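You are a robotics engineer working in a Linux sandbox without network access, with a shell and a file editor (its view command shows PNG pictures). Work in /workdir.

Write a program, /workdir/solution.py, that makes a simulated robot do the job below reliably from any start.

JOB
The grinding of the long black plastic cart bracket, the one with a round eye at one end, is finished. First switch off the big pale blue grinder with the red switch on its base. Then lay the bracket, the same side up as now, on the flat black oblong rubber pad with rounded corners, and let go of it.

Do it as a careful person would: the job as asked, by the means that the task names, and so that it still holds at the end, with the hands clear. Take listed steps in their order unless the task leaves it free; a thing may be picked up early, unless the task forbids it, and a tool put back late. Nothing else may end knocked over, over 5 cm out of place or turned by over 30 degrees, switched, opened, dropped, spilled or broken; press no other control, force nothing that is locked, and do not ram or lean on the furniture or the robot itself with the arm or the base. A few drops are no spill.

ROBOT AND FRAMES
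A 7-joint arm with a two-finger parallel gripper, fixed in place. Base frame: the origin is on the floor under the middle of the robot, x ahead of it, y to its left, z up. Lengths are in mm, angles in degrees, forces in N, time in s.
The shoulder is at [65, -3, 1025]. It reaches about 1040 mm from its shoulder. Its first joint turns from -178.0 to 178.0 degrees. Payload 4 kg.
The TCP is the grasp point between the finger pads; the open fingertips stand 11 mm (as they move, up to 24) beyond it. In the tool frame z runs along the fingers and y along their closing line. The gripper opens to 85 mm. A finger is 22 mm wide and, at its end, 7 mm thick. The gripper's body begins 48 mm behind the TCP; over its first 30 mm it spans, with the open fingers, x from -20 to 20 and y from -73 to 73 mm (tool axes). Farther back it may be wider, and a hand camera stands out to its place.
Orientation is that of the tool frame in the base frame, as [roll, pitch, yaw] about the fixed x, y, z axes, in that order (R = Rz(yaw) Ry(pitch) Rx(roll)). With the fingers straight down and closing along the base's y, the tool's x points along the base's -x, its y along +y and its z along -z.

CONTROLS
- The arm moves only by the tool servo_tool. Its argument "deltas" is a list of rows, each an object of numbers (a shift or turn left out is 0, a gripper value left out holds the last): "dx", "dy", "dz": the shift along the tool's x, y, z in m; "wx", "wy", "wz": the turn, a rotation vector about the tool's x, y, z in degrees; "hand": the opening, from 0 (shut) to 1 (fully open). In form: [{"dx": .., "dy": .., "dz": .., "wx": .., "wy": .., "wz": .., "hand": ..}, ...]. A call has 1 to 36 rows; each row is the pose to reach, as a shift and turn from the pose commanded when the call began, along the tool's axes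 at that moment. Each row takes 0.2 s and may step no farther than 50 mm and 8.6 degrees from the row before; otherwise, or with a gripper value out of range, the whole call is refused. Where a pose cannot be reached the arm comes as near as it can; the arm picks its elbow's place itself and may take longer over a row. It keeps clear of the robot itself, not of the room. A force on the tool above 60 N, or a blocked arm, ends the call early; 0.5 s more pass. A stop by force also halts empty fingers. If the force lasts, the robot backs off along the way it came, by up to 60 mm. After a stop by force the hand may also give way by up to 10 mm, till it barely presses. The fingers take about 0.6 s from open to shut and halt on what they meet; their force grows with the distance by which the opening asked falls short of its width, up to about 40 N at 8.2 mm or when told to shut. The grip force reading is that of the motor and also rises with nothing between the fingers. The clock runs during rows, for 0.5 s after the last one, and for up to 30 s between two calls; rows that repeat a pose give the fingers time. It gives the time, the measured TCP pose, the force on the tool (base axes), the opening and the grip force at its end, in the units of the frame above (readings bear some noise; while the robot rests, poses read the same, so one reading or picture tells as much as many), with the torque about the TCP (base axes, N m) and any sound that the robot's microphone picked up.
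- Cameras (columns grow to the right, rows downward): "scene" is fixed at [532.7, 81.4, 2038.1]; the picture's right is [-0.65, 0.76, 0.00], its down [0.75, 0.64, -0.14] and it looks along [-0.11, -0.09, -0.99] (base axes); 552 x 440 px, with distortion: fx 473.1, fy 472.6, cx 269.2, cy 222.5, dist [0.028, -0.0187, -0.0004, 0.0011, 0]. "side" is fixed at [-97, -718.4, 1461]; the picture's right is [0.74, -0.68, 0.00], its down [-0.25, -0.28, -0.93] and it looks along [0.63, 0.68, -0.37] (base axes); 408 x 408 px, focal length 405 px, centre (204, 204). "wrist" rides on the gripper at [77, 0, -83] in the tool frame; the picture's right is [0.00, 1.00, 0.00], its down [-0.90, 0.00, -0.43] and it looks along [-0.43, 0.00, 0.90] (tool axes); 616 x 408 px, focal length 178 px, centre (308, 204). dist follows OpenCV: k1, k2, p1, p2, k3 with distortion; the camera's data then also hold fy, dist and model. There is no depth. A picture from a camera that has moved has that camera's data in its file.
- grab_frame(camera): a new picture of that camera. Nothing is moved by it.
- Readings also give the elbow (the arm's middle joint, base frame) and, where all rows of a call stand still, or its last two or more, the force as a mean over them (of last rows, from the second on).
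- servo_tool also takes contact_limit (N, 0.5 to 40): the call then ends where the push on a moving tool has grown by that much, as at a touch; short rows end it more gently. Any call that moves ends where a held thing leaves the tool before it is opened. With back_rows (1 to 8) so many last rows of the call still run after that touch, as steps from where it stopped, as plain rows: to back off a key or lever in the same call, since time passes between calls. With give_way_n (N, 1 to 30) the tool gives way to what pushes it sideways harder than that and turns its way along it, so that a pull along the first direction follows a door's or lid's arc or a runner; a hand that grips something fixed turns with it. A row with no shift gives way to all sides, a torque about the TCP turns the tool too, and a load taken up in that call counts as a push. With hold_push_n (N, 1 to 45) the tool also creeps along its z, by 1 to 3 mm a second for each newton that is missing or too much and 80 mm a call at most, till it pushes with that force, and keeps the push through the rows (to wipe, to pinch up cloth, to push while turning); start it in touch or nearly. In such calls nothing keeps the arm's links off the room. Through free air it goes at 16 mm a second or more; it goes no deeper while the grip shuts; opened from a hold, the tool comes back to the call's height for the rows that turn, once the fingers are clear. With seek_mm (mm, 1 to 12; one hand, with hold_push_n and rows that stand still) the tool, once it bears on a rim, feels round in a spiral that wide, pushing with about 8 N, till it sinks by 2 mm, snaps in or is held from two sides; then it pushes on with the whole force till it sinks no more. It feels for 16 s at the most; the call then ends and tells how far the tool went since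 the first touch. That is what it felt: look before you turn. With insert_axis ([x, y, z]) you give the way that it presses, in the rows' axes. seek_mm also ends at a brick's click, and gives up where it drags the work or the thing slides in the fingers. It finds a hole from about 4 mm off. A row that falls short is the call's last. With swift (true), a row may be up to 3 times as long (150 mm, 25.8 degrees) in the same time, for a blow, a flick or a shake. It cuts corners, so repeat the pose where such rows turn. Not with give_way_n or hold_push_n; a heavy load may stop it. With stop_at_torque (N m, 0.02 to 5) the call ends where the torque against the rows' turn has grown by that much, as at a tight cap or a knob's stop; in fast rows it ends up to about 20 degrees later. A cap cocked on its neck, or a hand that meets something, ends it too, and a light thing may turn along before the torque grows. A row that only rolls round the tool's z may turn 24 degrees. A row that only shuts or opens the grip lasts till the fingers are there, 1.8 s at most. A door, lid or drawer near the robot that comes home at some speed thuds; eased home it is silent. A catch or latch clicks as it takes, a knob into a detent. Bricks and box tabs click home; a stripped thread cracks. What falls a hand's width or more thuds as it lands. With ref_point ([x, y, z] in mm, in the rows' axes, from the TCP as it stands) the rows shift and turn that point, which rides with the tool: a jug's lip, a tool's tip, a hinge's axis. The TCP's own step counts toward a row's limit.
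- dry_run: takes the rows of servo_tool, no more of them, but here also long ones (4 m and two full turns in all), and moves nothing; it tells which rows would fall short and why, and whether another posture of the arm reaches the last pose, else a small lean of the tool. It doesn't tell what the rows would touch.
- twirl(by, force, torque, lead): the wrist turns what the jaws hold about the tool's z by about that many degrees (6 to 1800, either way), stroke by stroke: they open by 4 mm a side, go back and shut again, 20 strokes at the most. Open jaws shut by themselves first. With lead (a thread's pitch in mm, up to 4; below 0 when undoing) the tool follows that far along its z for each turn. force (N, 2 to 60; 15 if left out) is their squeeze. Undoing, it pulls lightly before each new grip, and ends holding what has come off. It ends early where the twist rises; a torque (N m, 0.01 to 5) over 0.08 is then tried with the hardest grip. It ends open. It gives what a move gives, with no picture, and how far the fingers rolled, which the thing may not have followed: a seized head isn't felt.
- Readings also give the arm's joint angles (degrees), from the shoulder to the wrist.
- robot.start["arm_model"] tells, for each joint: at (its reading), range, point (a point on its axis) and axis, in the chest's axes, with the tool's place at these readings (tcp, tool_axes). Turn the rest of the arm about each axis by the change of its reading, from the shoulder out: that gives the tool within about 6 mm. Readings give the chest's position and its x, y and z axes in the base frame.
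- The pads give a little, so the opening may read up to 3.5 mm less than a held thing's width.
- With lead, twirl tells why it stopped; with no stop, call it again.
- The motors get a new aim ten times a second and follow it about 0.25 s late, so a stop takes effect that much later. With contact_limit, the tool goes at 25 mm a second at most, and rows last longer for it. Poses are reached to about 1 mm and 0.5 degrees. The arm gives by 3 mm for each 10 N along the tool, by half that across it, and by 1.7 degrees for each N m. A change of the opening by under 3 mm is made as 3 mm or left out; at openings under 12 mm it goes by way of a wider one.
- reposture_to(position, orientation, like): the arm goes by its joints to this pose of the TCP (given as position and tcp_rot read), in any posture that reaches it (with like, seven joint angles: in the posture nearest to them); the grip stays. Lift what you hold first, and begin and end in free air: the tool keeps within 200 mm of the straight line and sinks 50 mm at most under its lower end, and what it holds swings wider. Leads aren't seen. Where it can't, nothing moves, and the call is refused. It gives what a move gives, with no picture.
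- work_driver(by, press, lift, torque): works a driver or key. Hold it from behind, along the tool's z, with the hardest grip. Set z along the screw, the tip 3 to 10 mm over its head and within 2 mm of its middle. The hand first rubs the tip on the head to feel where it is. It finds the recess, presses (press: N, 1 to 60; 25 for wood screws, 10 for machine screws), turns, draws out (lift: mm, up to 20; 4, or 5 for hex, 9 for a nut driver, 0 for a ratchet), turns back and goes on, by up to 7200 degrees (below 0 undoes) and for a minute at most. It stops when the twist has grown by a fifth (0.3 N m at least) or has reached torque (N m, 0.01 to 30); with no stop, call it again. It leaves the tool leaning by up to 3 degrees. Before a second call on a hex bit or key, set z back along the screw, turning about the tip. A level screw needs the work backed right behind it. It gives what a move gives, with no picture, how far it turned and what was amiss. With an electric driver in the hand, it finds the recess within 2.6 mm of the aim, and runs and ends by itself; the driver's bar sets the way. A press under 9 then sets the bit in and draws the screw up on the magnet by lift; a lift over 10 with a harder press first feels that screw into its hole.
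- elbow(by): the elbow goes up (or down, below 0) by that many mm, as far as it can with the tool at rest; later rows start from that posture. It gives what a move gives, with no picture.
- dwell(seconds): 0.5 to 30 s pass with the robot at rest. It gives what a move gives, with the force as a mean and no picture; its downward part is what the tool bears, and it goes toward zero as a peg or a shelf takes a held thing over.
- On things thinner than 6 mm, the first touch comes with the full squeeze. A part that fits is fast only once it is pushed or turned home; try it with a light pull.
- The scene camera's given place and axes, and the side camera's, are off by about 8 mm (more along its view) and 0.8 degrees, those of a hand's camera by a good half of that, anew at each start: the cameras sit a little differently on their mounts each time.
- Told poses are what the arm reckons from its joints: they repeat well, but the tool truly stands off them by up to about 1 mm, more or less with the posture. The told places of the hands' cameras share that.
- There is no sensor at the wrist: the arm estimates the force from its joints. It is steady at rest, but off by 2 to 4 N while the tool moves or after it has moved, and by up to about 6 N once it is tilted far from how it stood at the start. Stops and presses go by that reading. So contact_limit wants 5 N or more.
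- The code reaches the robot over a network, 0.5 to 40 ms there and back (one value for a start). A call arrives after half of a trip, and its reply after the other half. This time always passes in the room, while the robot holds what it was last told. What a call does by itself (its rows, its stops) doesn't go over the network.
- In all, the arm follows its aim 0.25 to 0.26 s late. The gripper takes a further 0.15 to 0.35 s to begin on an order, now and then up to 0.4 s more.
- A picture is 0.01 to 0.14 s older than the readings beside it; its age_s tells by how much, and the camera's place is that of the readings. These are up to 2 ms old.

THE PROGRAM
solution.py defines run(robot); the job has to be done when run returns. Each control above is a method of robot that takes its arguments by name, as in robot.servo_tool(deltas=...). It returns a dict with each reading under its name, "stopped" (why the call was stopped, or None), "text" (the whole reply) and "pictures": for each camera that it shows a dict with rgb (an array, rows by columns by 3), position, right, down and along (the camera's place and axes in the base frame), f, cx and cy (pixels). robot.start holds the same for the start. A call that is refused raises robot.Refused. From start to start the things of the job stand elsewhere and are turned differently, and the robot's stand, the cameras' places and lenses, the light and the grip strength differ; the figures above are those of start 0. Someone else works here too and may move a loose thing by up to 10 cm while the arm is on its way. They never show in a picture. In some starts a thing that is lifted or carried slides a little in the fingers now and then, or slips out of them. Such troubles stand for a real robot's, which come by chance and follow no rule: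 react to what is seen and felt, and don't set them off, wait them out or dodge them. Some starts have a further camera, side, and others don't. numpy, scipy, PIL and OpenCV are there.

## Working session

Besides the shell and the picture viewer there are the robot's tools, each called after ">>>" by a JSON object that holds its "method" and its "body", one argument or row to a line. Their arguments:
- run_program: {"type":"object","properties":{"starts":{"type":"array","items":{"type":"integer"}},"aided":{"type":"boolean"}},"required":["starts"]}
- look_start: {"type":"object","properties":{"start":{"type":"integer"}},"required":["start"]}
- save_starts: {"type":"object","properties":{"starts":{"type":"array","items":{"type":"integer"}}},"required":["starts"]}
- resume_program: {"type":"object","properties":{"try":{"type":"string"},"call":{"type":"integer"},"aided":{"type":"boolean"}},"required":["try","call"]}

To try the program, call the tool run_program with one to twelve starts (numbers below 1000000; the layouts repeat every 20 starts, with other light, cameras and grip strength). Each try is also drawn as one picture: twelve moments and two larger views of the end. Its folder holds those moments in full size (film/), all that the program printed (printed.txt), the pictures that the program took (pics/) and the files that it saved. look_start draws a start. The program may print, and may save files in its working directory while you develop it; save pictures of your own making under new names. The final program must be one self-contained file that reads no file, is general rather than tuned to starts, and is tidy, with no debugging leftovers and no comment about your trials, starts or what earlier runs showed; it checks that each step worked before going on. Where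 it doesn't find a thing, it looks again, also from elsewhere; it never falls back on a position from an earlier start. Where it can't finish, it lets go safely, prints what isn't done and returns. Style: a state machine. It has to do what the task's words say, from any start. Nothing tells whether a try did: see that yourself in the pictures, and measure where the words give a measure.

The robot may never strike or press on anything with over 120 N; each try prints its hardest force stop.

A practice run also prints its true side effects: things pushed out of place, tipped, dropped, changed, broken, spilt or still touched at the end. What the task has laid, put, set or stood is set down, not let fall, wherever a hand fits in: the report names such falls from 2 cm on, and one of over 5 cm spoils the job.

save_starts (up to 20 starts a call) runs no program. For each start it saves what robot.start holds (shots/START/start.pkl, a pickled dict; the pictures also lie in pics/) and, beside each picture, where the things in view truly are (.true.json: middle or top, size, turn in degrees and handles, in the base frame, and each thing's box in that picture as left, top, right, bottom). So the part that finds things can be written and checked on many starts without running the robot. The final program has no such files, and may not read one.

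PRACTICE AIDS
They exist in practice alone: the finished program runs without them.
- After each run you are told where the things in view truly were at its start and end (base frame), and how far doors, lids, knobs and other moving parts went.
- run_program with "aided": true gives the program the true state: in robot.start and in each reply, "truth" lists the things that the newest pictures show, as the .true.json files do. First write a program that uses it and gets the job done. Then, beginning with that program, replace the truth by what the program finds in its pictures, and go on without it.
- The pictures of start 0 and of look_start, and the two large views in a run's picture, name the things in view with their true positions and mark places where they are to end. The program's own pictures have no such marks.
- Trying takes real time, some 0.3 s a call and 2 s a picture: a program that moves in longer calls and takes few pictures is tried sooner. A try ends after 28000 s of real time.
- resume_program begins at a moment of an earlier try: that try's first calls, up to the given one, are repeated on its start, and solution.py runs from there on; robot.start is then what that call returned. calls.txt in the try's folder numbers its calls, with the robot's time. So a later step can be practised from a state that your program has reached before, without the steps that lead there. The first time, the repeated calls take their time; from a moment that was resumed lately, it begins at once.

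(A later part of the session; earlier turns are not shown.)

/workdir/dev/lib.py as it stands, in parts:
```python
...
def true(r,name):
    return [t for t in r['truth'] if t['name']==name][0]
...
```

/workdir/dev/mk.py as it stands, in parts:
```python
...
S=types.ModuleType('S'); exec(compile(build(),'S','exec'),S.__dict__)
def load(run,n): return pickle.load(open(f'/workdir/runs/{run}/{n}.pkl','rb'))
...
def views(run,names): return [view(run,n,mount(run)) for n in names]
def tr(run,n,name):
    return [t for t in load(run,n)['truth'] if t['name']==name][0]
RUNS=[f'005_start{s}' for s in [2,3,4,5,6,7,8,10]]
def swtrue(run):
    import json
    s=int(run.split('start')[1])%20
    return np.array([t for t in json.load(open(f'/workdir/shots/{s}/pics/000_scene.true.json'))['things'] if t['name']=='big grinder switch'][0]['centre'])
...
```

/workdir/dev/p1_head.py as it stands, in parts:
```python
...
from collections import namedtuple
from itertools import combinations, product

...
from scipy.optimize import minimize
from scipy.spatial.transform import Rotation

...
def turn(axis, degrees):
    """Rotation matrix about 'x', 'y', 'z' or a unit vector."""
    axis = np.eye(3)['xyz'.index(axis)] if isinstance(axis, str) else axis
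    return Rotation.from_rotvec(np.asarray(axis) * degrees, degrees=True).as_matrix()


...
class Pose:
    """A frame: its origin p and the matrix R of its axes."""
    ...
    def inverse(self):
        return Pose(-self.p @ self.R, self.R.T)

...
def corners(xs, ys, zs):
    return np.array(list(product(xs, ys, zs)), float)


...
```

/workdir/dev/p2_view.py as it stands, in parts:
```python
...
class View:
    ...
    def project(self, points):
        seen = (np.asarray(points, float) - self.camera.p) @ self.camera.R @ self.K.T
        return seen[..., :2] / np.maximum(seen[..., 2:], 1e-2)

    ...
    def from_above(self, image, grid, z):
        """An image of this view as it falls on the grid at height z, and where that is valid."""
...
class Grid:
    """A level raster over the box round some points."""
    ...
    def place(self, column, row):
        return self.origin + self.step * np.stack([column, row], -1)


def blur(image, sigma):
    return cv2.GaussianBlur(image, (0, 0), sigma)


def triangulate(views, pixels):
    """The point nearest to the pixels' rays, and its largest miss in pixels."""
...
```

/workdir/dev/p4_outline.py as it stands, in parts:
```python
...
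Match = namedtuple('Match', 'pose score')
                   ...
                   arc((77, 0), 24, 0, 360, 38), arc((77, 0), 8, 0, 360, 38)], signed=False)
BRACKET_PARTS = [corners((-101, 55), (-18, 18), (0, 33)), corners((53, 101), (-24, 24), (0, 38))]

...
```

```bash
cd /workdir/dev; cat > t10.py <<'E'
from mk import *
ims=[]
for run,n in [('005_start4','g0'),('005_start2','g3'),('005_start8','g5'),('005_start10','g6')]:
    v=views(run,[n])[0]; im=((v.rgb[:,:,::-1]/255.)**0.5*255).astype(np.uint8).copy()
    im=cv2.resize(im,None,fx=2.5,fy=2.5,interpolation=cv2.INTER_CUBIC)
    cs,_=cv2.findContours(cv2.resize(v.free,None,fx=2.5,fy=2.5,interpolation=0),cv2.RETR_LIST,cv2.CHAIN_APPROX_NONE); cv2.drawContours(im,cs,-1,(0,255,0),1)
    t=tr(run,n,'cracked cart bracket'); P=S.Pose(np.array(t['centre'])-[0,0,19],S.turn('z',t['yaw']+180))
    for p in v.project(P(S.BRACKET.points)): cv2.circle(im,tuple(map(int,(p+0.5)*2.5)),1,(0,0,255),-1)
    ims.append(im[100:,570:970])
cv2.imwrite('/workdir/pics/a.png',np.hstack(ims))
E
python3 t10.py
```

```text
(no output)
```

View /workdir/pics/a.png

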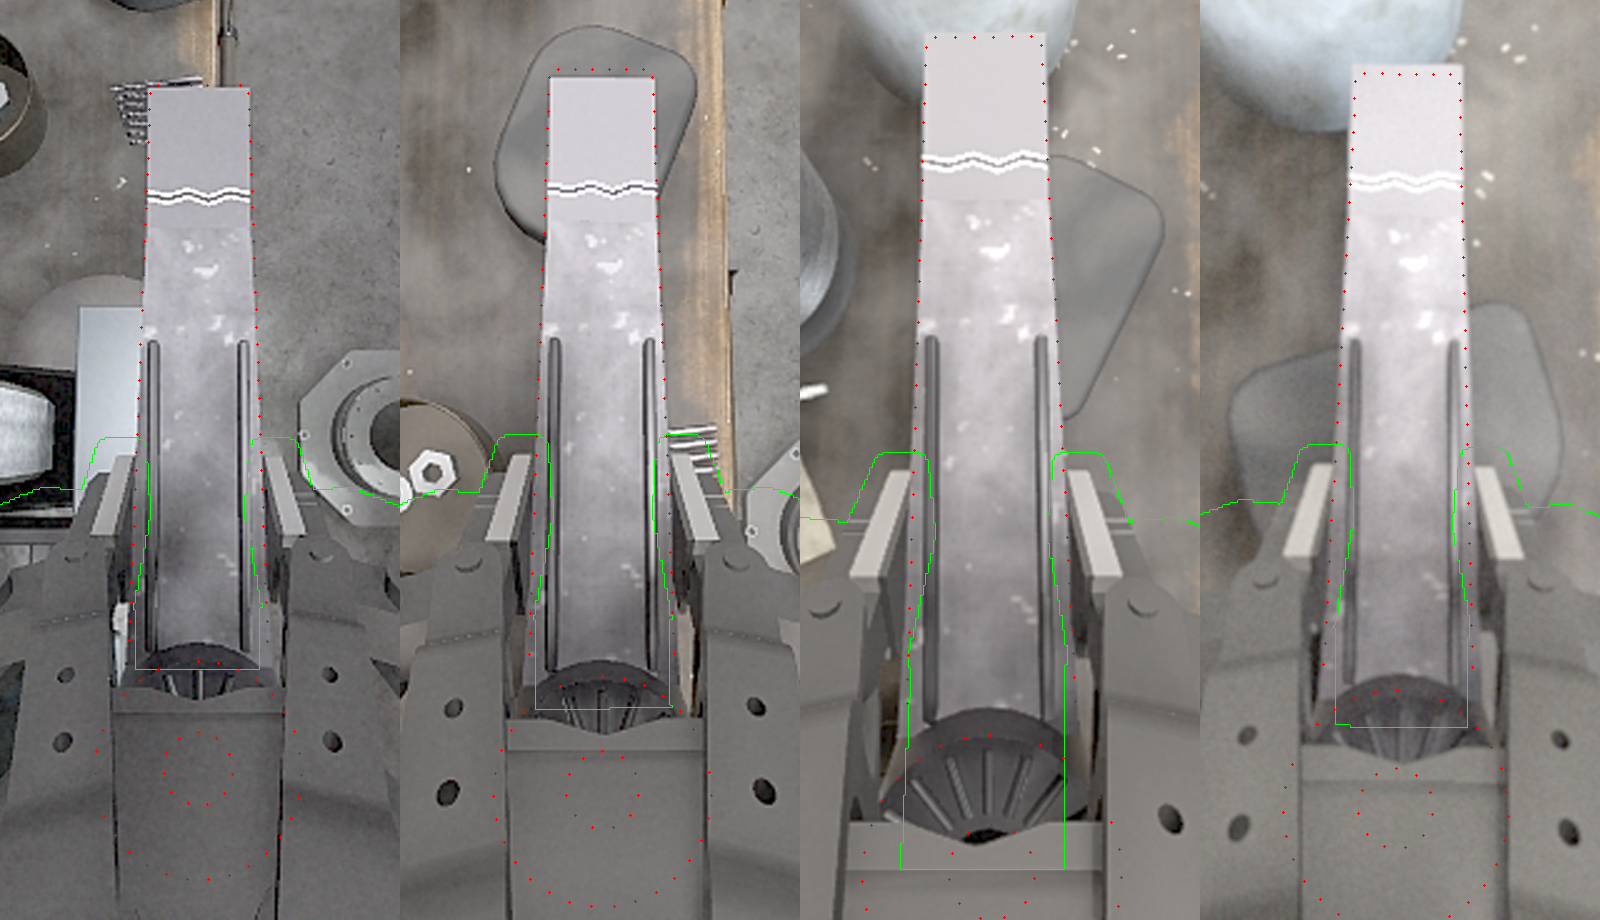

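```bash
cd /workdir/dev; cat > p5_more.py <<'E'


def pitched(degrees, about):
    """A turn about the y axis through a point."""
    return Pose(about, turn('y', degrees)) * Pose(-np.asarray(about, float))


def seat_in_hand(at_grasp, seat, view):
    """The held bracket's pose in the tool frame, from how its marks have moved since the picture at the grasp."""
    face = corners(np.arange(-101, 20, 0.75), np.arange(-12, 12.1, 1.5), (28,))

    def marks(shot, detail, pose):
        pixels = shot.project((shot.tool * pose)(face)).astype(np.float32)
        values = cv2.remap(detail, pixels[None], None, cv2.INTER_LINEAR)[0]
        return (values - values.mean()) / (values.std() + 1e-6)

    def slid(change):
        return seat * Pose([change[0], 0, change[1]]) * pitched(change[2], PINCH)

    guesses = corners((-8, 0, 8), (-8, 0), (-16, -8, 0, 8))
    for sigma in (3, 1):
        before, now = (blur(shot.gray, sigma) - blur(shot.gray, 4 * sigma) for shot in (at_grasp, view))
        known = marks(at_grasp, before, seat)

        def mismatch(change):
            return -np.mean(known * marks(view, now, slid(change)))

        fits = [minimize(mismatch, guess, method='Nelder-Mead',
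                         options=dict(initial_simplex=guess + sigma * np.eye(4, 3), xatol=0.1, fatol=1e-3))
                for guess in sorted(guesses, key=mismatch)[:3]]
        guesses = [fit.x for fit in fits]
    best = min(fits, key=lambda fit: fit.fun)
    return Match(slid(best.x), -best.fun)


def clutter(views, area, bench):
    """Points on the edges of what stands on the bench, by sweeping a level plane through the views."""
    def mean(image):
        return cv2.blur(image, (5, 5))

    levels, found = bench + np.arange(-24.0, 200.0, 4.0), []
    for main in views:
        others, grid = [view for view in views if view is not main], Grid(area, 0, 2.5)
        flat, valid = main.from_above(blur(main.gray, 0.7), grid, bench)
        spread = np.sqrt(np.maximum(mean(flat * flat) - mean(flat) ** 2, 0))
        scores = []
        for z in levels:
            shrunk = grid.towards(main.camera.p, (main.camera.p[2] - z) / (main.camera.p[2] - bench))
            agreement = []
            for view in others:
                other, seen = view.from_above(blur(view.gray, 0.7), shrunk, z)
                other_spread = np.sqrt(np.maximum(mean(other * other) - mean(other) ** 2, 0))
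                agreement.append(seen * (mean(flat * other) - mean(flat) * mean(other)) / (spread * other_spread + 2e-5))
            scores.append(np.mean(agreement, axis=0))
        scores = np.array(scores)
        best = scores.argmax(0)
        rival = np.where(np.abs(np.arange(len(levels))[:, None, None] - best) > 3, scores, -1).max(0)
        v, u = np.nonzero((scores.max(0) > 0.75) & (scores.max(0) > rival + 0.1) & (spread > 0.012) & (valid > 0))
        foot, z = np.column_stack([grid.place(u, v), np.full(len(u), bench)]), levels[best[v, u]]
        found.append(foot + (main.camera.p - foot) * ((z - bench) / (main.camera.p[2] - bench))[:, None])
    points = np.concatenate(found)
    return points
E
python3 - <<'E'
s=open('/workdir/dev/p2_view.py').read()
s=s.replace("""        return self.origin + self.step * np.stack([column, row], -1)
""","""        return self.origin + self.step * np.stack([column, row], -1)

    def towards(self, point, factor):
        \"\"\"The same cells, scaled about a point.\"\"\"
        other = copy(self)
        other.origin, other.step = point[:2] + factor * (self.origin - point[:2]), factor * self.step
        return other
""")
open('/workdir/dev/p2_view.py','w').write(s)
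s=open('/workdir/dev/p1_head.py').read()
s=s.replace("from itertools","from copy import copy\nfrom itertools")
open('/workdir/dev/p1_head.py','w').write(s)
s=open('/workdir/dev/p4_outline.py').read()
s=s.replace("BRACKET_PARTS =","PINCH = np.array([24.0, 0.0, 28.0])\nBRACKET_PARTS =")
open('/workdir/dev/p4_outline.py','w').write(s)
E
cat > t9.py <<'E'
from mk import *
import time
for run in RUNS:
    v0=views(run,['g0'])[0]; t=tr(run,'g0','cracked cart bracket')
    seat=v0.tool.inverse()*S.Pose(np.array(t['centre'])-[0,0,19],S.turn('z',t['yaw']+180))
    print(run)
    for n in ['g1','g3','g4','g5','g6']:
        v=views(run,[n])[0]; t0=time.time(); m=S.seat_in_hand(v0,seat,v); P=v.tool*m.pose
        t=tr(run,n,'cracked cart bracket'); d=seat.inverse()*m.pose
        print('  %s score %.2f err %s tilt %.1f/%s rel %s %s t%.2f'%(n,m.score,(P([0,0,19])-t['centre']).round(1),P.tilt,t['tilt'],(d([24,0,28])-[24,0,28]).round(1),S.Rotation.from_matrix(d.R).as_rotvec(degrees=True)[1].round(1),time.time()-t0))
E
python3 t9.py
cat > t11.py <<'E'
from mk import *
import time
ims=[]
for run in ['005_start2','005_start3','005_start6','005_start7','005_start8','005_start10']:
    sw=swtrue(run); V=views(run,['p0','p1','p2','p3']); t0=time.time()
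    area=[sw+[-120,-950,0],sw+[380,-300,0]]
    pts=S.clutter(V,area,900.); print(len(pts),time.time()-t0)
    g=S.Grid(area,0,1.0); im,_=V[1].from_above(V[1].rgb,g,900); im=(im[:,:,::-1]*0.6).astype(np.uint8)
    for p in pts[np.argsort(pts[:,2])]:
        h=p[2]-900
        if h<6: continue
        col=(255,0,0) if h<=20 else (0,255,0) if h<45 else (0,255,255) if h<100 else (0,0,255)
        cv2.circle(im,tuple(map(int,p[:2]-g.origin)),1,col,-1)
    ims.append(im)
cv2.imwrite('/workdir/pics/a.png',np.vstack([np.hstack(ims[:3]),np.hstack(ims[3:])]))
E
python3 t11.py
```

```text
005_start2
  g1 score 1.00 err [-0.4 -0.1 -0.4] tilt 0.1/0 rel [ 0.  0. -0.] 0.0 t0.16
  g3 score 0.93 err [-0.5  1.2  1.5] tilt 2.7/2 rel [2.3 0.  0.5] -2.5 t0.17
  g4 score 0.92 err [-0.1  0.5  2.6] tilt 2.8/2 rel [2.5 0.  1.1] -2.6 t0.15
  g5 score 0.92 err [-0.4  0.6  2.7] tilt 3.2/2 rel [2.3 0.  1.2] -3.0 t0.17
  g6 score 0.87 err [-0.6  0.9  1.7] tilt 4.1/3 rel [ 5.1  0.  -1.6] -4.2 t0.23
005_start3
  g1 score 1.00 err [ 1.  -0.1 -0.2] tilt 0.1/0 rel [ 0. -0.  0.] 0.0 t0.19
  g3 score 0.98 err [ 0.2 -0.  -0.3] tilt 0.1/0 rel [ 0.1 -0.  -0.2] 0.3 t0.23
  g4 score 0.97 err [0.  0.8 0.9] tilt 0.2/0 rel [ 0.1 -0.   0.6] -0.2 t0.14
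  g5 score 0.96 err [-0.1  0.1  1. ] tilt 0.4/0 rel [ 0.  -0.   0.7] -0.5 t0.16
  g6 score 0.96 err [0.3 0.1 0.3] tilt 0.5/0 rel [ 0.1 -0.   0.7] -0.3 t0.16
005_start4
  g1 score 0.97 err [-0.7  0.4 -0. ] tilt 0.6/1 rel [-0.1  0.  -0.4] 0.3 t0.17
  g3 score 0.93 err [-0.4  0.4  1.4] tilt 0.8/0 rel [0.5 0.  1.9] -0.6 t0.21
  g4 score 0.87 err [-0.2  1.   3.9] tilt 3.5/2 rel [2.  0.  2.3] -3.2 t0.20
  g5 score 0.89 err [-0.3  0.9  4. ] tilt 3.3/2 rel [2.1 0.  2.2] -3.2 t0.16
  g6 score 0.87 err [-0.5  0.7  4.2] tilt 3.4/2 rel [2.  0.  2.4] -3.3 t0.18
005_start5
  g1 score 0.98 err [-0.  -0.2 -0.2] tilt 0.3/0 rel [-0.1  0.  -0.1] -0.0 t0.19
  g3 score 0.90 err [0.3 0.5 0.8] tilt 2.1/2 rel [ 2.6  0.  -0.8] -2.2 t0.20
  g4 score 0.85 err [0.1 0.  1.5] tilt 4.4/4 rel [ 7.4  0.  -4.7] -4.4 t0.22
  g5 score 0.83 err [-0.5 -0.5  1.2] tilt 4.1/4 rel [ 7.4  0.  -5.1] -4.2 t0.19
  g6 score 0.83 err [-0.6 -0.1  0.9] tilt 4.1/4 rel [ 7.4  0.  -5. ] -4.2 t0.19
005_start6
  g1 score 0.99 err [ 0.   0.3 -0.3] tilt 0.0/0 rel [-0.   0.  -0.1] 0.1 t0.14
  g3 score 0.97 err [-0.5  0.2  0.3] tilt 0.4/0 rel [-0.   0.  -0.3] 0.3 t0.20
  g4 score 0.96 err [ 0.  -0.3 -0.3] tilt 0.2/0 rel [ 0.   0.  -0.2] 0.3 t0.19
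  g5 score 0.96 err [-0.7 -0.5  0.3] tilt 0.2/0 rel [ 0.  0. -0.] 0.1 t0.17
  g6 score 0.95 err [-0.3 -0.2  0.4] tilt 1.9/2 rel [0.  0.  0.3] -0.1 t0.19
005_start7
  g1 score 0.98 err [-0.5  0.3  0.7] tilt 0.2/0 rel [ 0.1 -0.   0.4] -0.1 t0.17
  g3 score 0.91 err [-0.2  0.5  1.5] tilt 0.7/0 rel [ 0.4 -0.   1.6] -0.5 t0.26
  g4 score 0.90 err [0.  0.5 1.9] tilt 0.5/0 rel [ 0.4 -0.   1.9] -0.7 t0.17
  g5 score 0.88 err [-0.1  1.2  1.5] tilt 0.7/0 rel [ 0.4 -0.   1.8] -0.6 t0.32
  g6 score 0.91 err [0.1 1.4 1.7] tilt 0.7/0 rel [ 0.5 -0.   1.9] -0.6 t0.17
005_start8
  g1 score 1.00 err [ 0.  -0.4  0.3] tilt 0.1/0 rel [-0. -0. -0.] 0.0 t0.15
  g3 score 0.95 err [-0.6  0.2  0.8] tilt 0.6/0 rel [ 0.  -0.   0.6] -0.3 t0.21
  g4 score 0.93 err [0.  0.2 0.8] tilt 0.2/0 rel [ 0.2 -0.   0.6] -0.2 t0.32
  g5 score 0.90 err [-0.3  0.5  0.6] tilt 0.1/0 rel [ 0.2 -0.   0.4] -0.0 t0.21
  g6 score 0.83 err [-0.4  0.2  0.9] tilt 2.9/3 rel [ 2.1 -0.  -2.7] -2.8 t0.19
005_start10
  g1 score 0.98 err [ 0.2  0.4 -0.5] tilt 0.1/0 rel [-0.  -0.  -0.1] 0.1 t0.12
  g3 score 0.92 err [-0.1  1.1  0.4] tilt 0.6/1 rel [ 0.4 -0.   0.6] 0.1 t0.27
  g4 score 0.91 err [-0.3  0.7  1.3] tilt 0.6/0 rel [ 0.5 -0.   1.4] -0.1 t0.45
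  g5 score 0.91 err [-0.4  0.9  1.8] tilt 0.3/0 rel [ 0.4 -0.   1.2] -0.2 t0.20
  g6 score 0.90 err [-0.5  1.2  2.1] tilt 0.9/0 rel [ 0.6 -0.   2.4] -0.6 t0.21
33121 2.3695623874664307
26750 2.5991697311401367
31497 2.2256600856781006
32370 2.184765100479126
35037 2.290395975112915
25011 2.3347442150115967
```

View /workdir/pics/a.png

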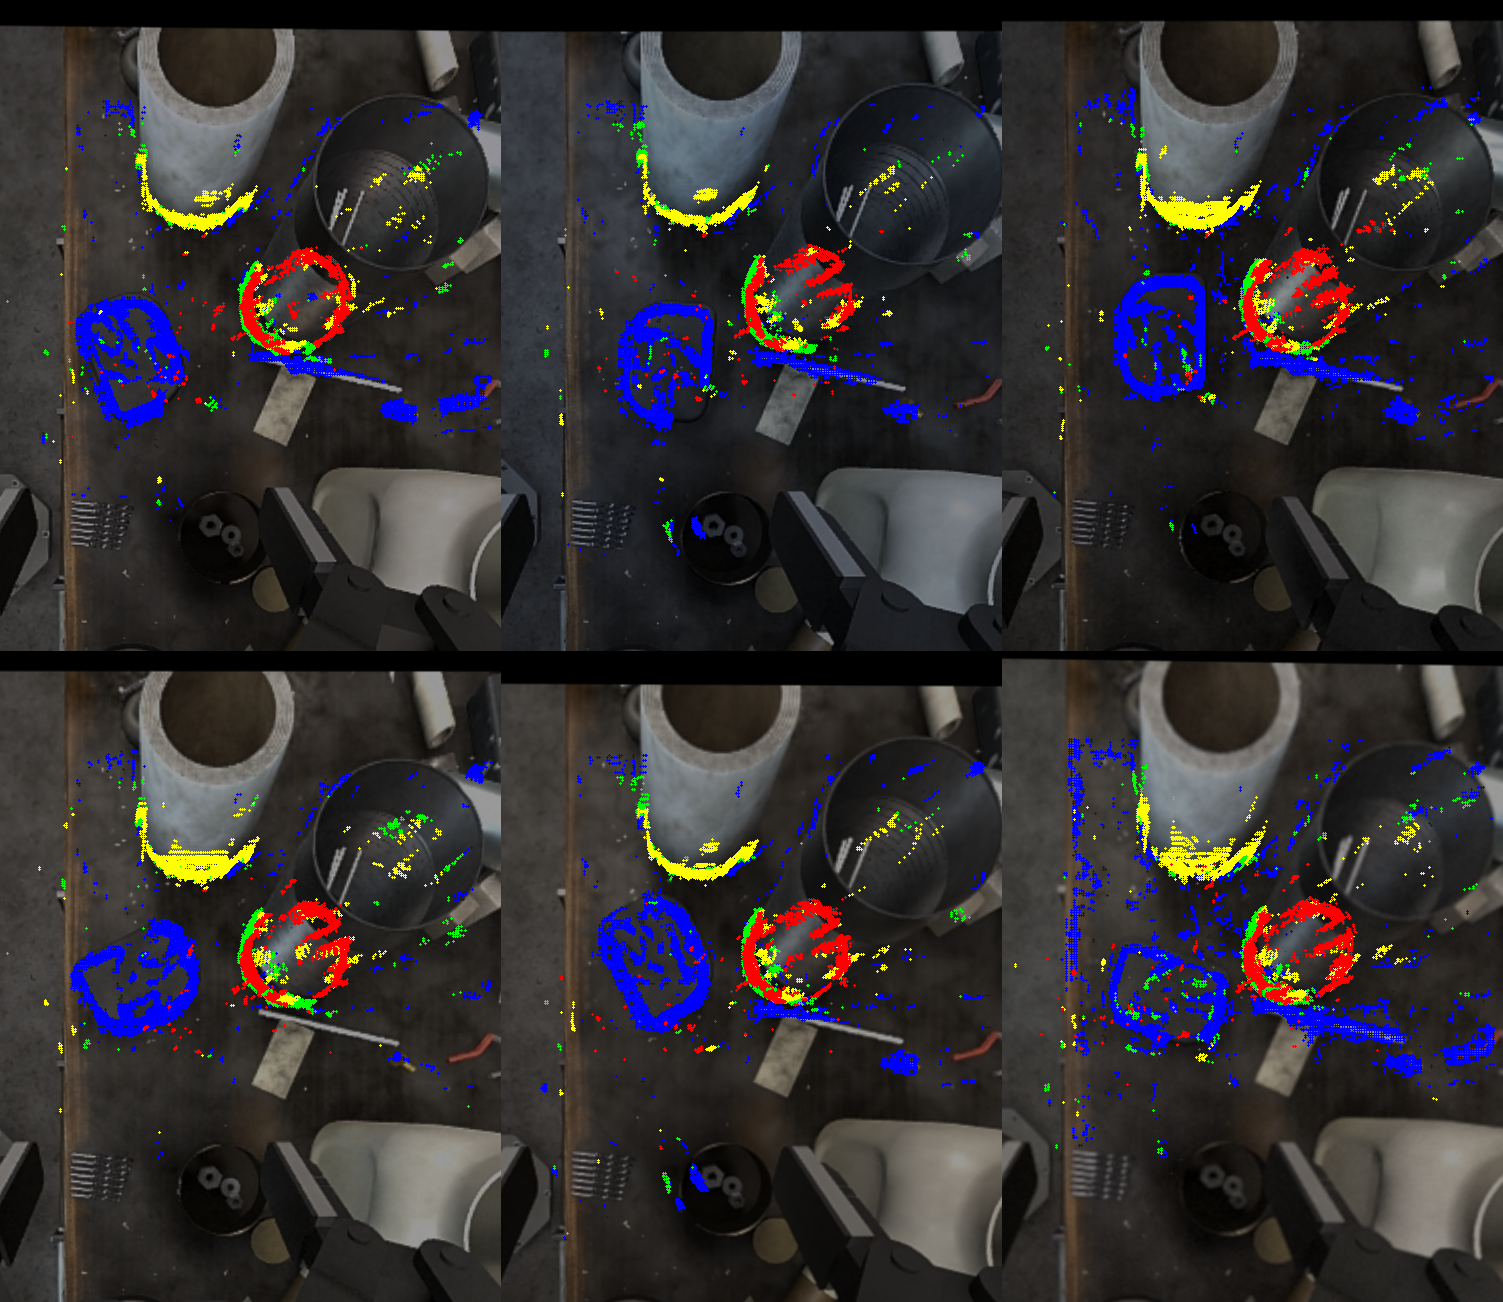

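```bash
cd /workdir/dev; python3 - <<'E'
s=open('p5_more.py').read()
a=s.index('def clutter')
s=s[:a]+'''def edge_points(main, others, area, bench):
    """Places of the details that one view shows, by sweeping a level plane through the other views."""
    def mean(image):
        return cv2.blur(image, (5, 5))

    def patches(view, grid, z):
        flat, valid = view.from_above(blur(view.gray, 0.7), grid, z)
        return flat, valid, np.sqrt(np.maximum(mean(flat * flat) - mean(flat) ** 2, 0))

    grid, levels, eye = Grid(area, 0, 2.5), bench + np.arange(-24.0, 200.0, 4.0), main.camera.p
    flat, valid, spread = patches(main, grid, bench)
    scores = []
    for z in levels:
        total, count = 0, 0
        for view in others:
            other, seen, other_spread = patches(view, grid.towards(eye, (eye[2] - z) / (eye[2] - bench)), z)
            total = total + seen * (mean(flat * other) - mean(flat) * mean(other)) / (spread * other_spread + 2e-5)
            count = count + seen
        scores.append(total / np.maximum(count, 2))
    scores = np.array(scores)
    best, score = scores.argmax(0), scores.max(0)
    rival = np.where(np.abs(np.arange(len(levels))[:, None, None] - best) > 3, scores, -1).max(0)
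    v, u = np.nonzero((score > 0.75) & (score > rival + 0.1) & (spread > 0.012) & (valid > 0))
    foot = np.column_stack([grid.place(u, v), np.full(len(u), bench)])
    return foot + (eye - foot) * ((levels[best[v, u]] - bench) / (eye[2] - bench))[:, None]


def clutter(views, area, bench):
    """Points of things that stand higher than the pad, as far as three views agree on them."""
    clouds = [edge_points(main, [view for view in views if view is not main], area, bench) for main in views]
    points = np.concatenate(clouds)
    points = points[points[:, 2] > bench + PAD_THICKNESS + 6]
    support = sum(KDTree(cloud).query_ball_point(points, 6, return_length=True) >= 3 for cloud in clouds)
    return np.unique(np.round(points[support >= 3] / 4), axis=0) * 4
'''
open('p5_more.py','w').write(s)
s=open('p1_head.py').read()
s=s.replace("from scipy.spatial.transform","from scipy.spatial import KDTree\nfrom scipy.spatial.transform")
open('p1_head.py','w').write(s)
E
python3 t11.py
```

```text
1510 5.168492794036865
1102 3.431943416595459
1613 2.991736650466919
1738 4.128906726837158
1497 4.29541277885437
1548 3.103041172027588
```

View /workdir/pics/a.png

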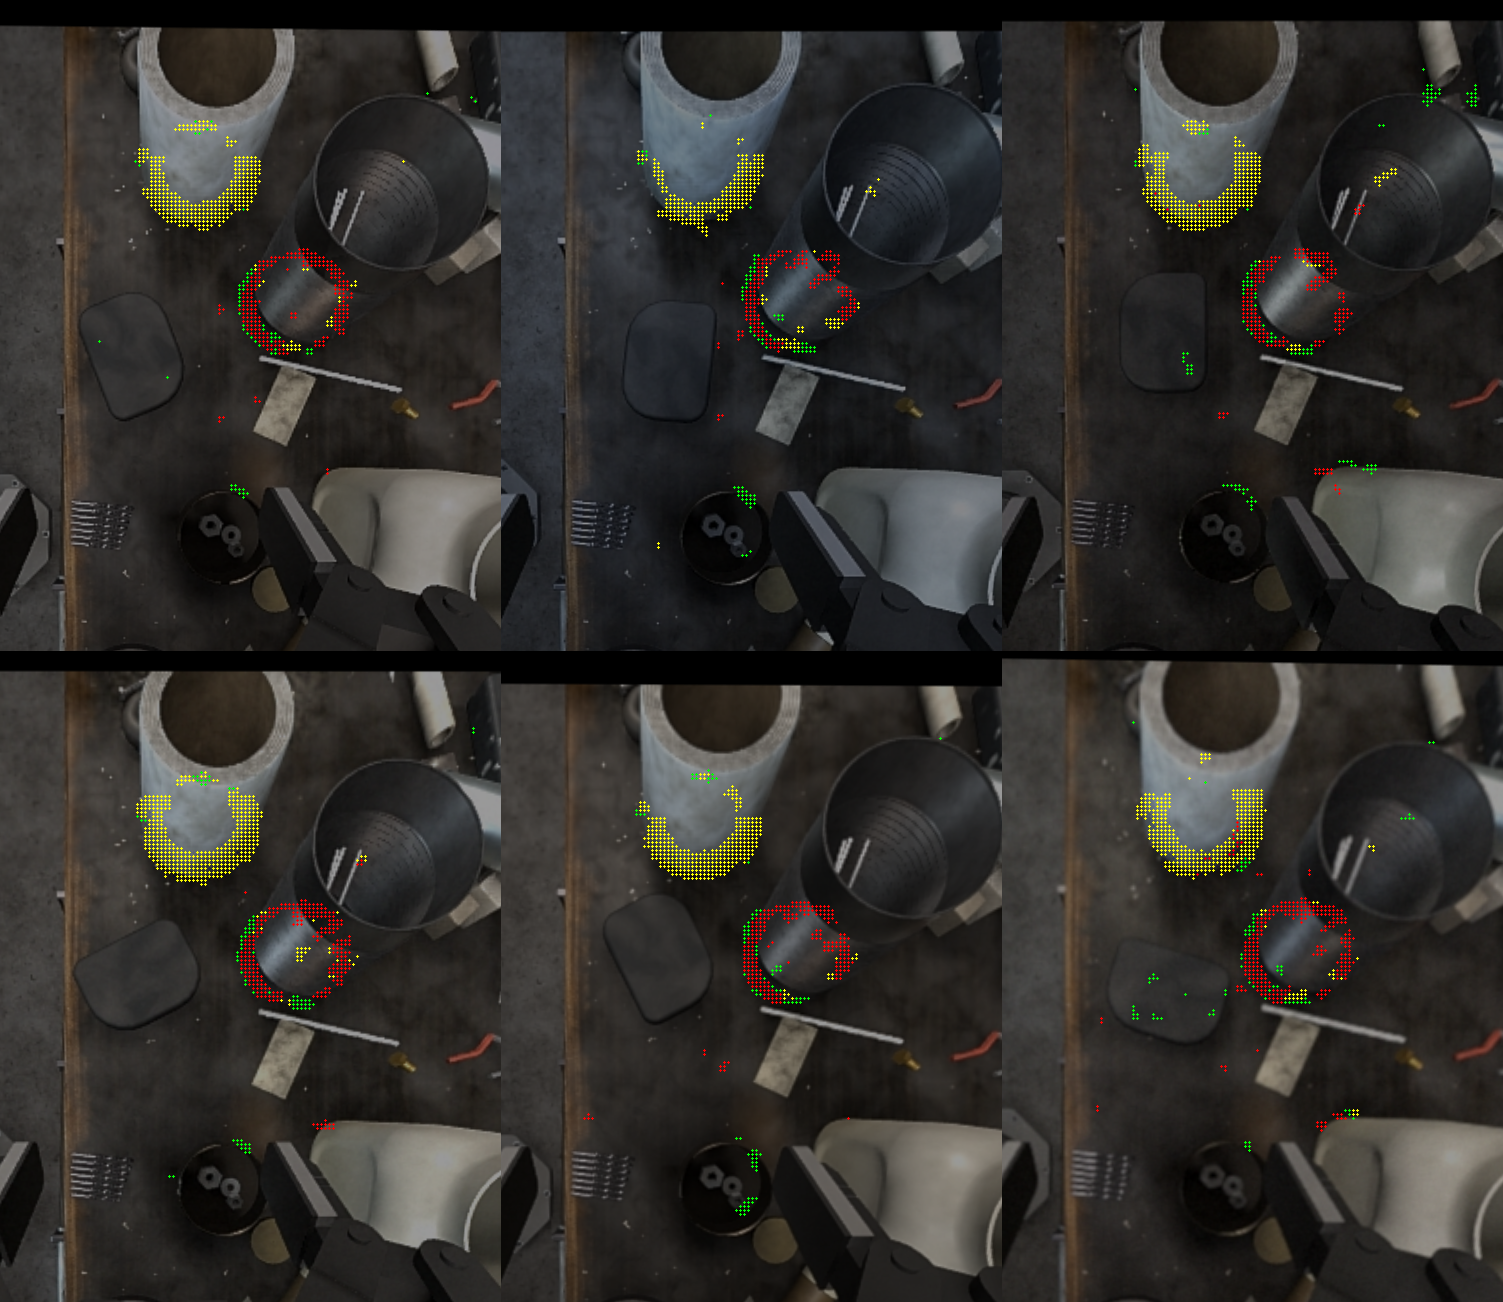

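```bash
cd /workdir/dev; cat > t12.py <<'E'
from mk import *
import json
H=S.turn('x',-30)@S.turn('z',90)@np.diag([-1.,1,-1])
for s in range(20):
    T={}
    for f in glob.glob(f'/workdir/shots/{s}/pics/*.true.json'):
        for t in json.load(open(f))['things']: T[t['name']]=t
    sw=np.array(T['big grinder switch']['centre']); pad=np.array(T['rubber pad']['centre']); d=pad-sw
    out=[]
    for yaw in (20,0,-20,-35):
        Y=S.turn('z',yaw); tcp=pad+Y@[0,19,36]; w=tcp-309.5*(Y@H)[:,2]
        B=S.Pose(d*[1,1,0],S.turn('z',90+yaw))*S.Pose([-5,0,0])
        cl=[]
        for c,r in (((78,-782),50),((176,-649),53),((97,-419),42)):
            q=B.inverse()([*c,0]); cl.append(min(np.hypot(max(abs(q[0]+23)-78,0),max(abs(q[1])-16,0)),np.hypot(q[0]-77,q[1])-24)-r)
        out.append('%d: r%d c%d'%(yaw,np.linalg.norm(w-[60,0,1025]),min(cl)))
    print(s,sw[:2],d[:2],T['rubber pad']['yaw'],out)
E
python3 t12.py; python3 - <<'E'
import pickle
d=pickle.load(open('/workdir/shots/0/start.pkl','rb')); print(d.keys()); print(d['arm_model'])
E
```

```text
0 [623. 275.] [ -12. -647.] -86.0 ['20: r565 c6', '0: r614 c29', '-20: r671 c64', '-35: r714 c81']
1 [523. 275.] [  16. -597.] 110.0 ['20: r486 c39', '0: r535 c41', '-20: r591 c57', '-35: r634 c59']
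2 [573. 225.] [  14. -592.] -19.0 ['20: r543 c44', '0: r591 c46', '-20: r648 c54', '-35: r691 c55']
3 [623. 275.] [  45. -586.] -172.0 ['20: r598 c32', '0: r650 c41', '-20: r708 c37', '-35: r751 c42']
4 [523. 225.] [  -8. -554.] 19.0 ['20: r467 c79', '0: r515 c56', '-20: r571 c38', '-35: r614 c33']
5 [623. 225.] [  40. -641.] -98.0 ['20: r627 c-10', '0: r676 c-8', '-20: r733 c19', '-35: r776 c38']
6 [523. 225.] [  41. -613.] -178.0 ['20: r532 c15', '0: r578 c16', '-20: r634 c36', '-35: r678 c56']
7 [623. 225.] [  19. -621.] 65.0 ['20: r601 c15', '0: r650 c19', '-20: r707 c47', '-35: r750 c67']
8 [573. 175.] [  39. -639.] -24.0 ['20: r606 c-8', '0: r651 c-6', '-20: r706 c21', '-35: r750 c40']
9 [523. 225.] [  39. -628.] 90.0 ['20: r536 c2', '0: r582 c3', '-20: r638 c27', '-35: r681 c47']
10 [573. 275.] [  43. -602.] 110.0 ['20: r555 c26', '0: r606 c26', '-20: r663 c43', '-35: r706 c58']
11 [573. 225.] [   1. -638.] -74.0 ['20: r551 c6', '0: r597 c21', '-20: r652 c55', '-35: r696 c73']
12 [573. 225.] [   5. -546.] -49.0 ['20: r519 c64', '0: r570 c41', '-20: r627 c23', '-35: r669 c18']
13 [523. 225.] [   8. -570.] 157.0 ['20: r487 c64', '0: r534 c53', '-20: r591 c39', '-35: r633 c37']
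14 [573. 275.] [ -14. -565.] -10.0 ['20: r494 c79', '0: r545 c67', '-20: r602 c50', '-35: r644 c45']
15 [573. 275.] [  43. -556.] -7.0 ['20: r543 c28', '0: r596 c18', '-20: r653 c9', '-35: r695 c13']
16 [573. 225.] [  54. -636.] -90.0 ['20: r594 c-8', '0: r642 c-9', '-20: r699 c10', '-35: r742 c31']
17 [573. 225.] [  -7. -535.] 179.0 ['20: r505 c71', '0: r556 c46', '-20: r613 c26', '-35: r655 c18']
18 [623. 225.] [   7. -621.] 173.0 ['20: r591 c19', '0: r639 c27', '-20: r696 c57', '-35: r740 c77']
19 [573. 225.] [ -22. -559.] -180.0 ['20: r500 c87', '0: r549 c71', '-20: r605 c52', '-35: r648 c46']
dict_keys(['stopped', 'text', 't', 'position', 'tcp_rot', 'wrist_force', 'moment', 'gripper_width', 'grip_force', 'joint angles', 'elbow', 'chest position', 'chest axes', 'pictures', 'arm_model'])
{'at': [60.48, 5.75, 0.88, 66.8, -0.08, 107.41, 120.39], 'range': [[-175.0, 175.0], [-126.0, 126.0], [-175.0, 175.0], [2.0, 145.0], [-175.0, 175.0], [-117.0, 117.0], [-175.0, 175.0]], 'point': [[60.0, 0.0, -128.4], [64.7, -2.7, 0.0], [80.6, 12.5, 209.3], [85.5, 34.1, 418.6], [180.5, 208.9, 481.2], [231.5, 296.1, 512.9], [231.4, 296.3, 345.5]], 'axis': [[0.0, 0.0, 1.0], [-0.8701, 0.4928, 0.0], [-0.0494, -0.0872, -0.995], [-0.8625, 0.5061, -0.0015], [-0.4824, -0.823, -0.3], [-0.8627, 0.5057, -0.0002], [-0.0006, -0.0006, 1.0]], 'slides': [False, False, False, False, False, False, False], 'tcp': [231.5, 296.4, 203.4], 'tool_axes': [[-1.0, -0.0001, -0.0005], [-0.0001, 1.0, 0.0006], [0.0006, 0.0006, -1.0]]}
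```

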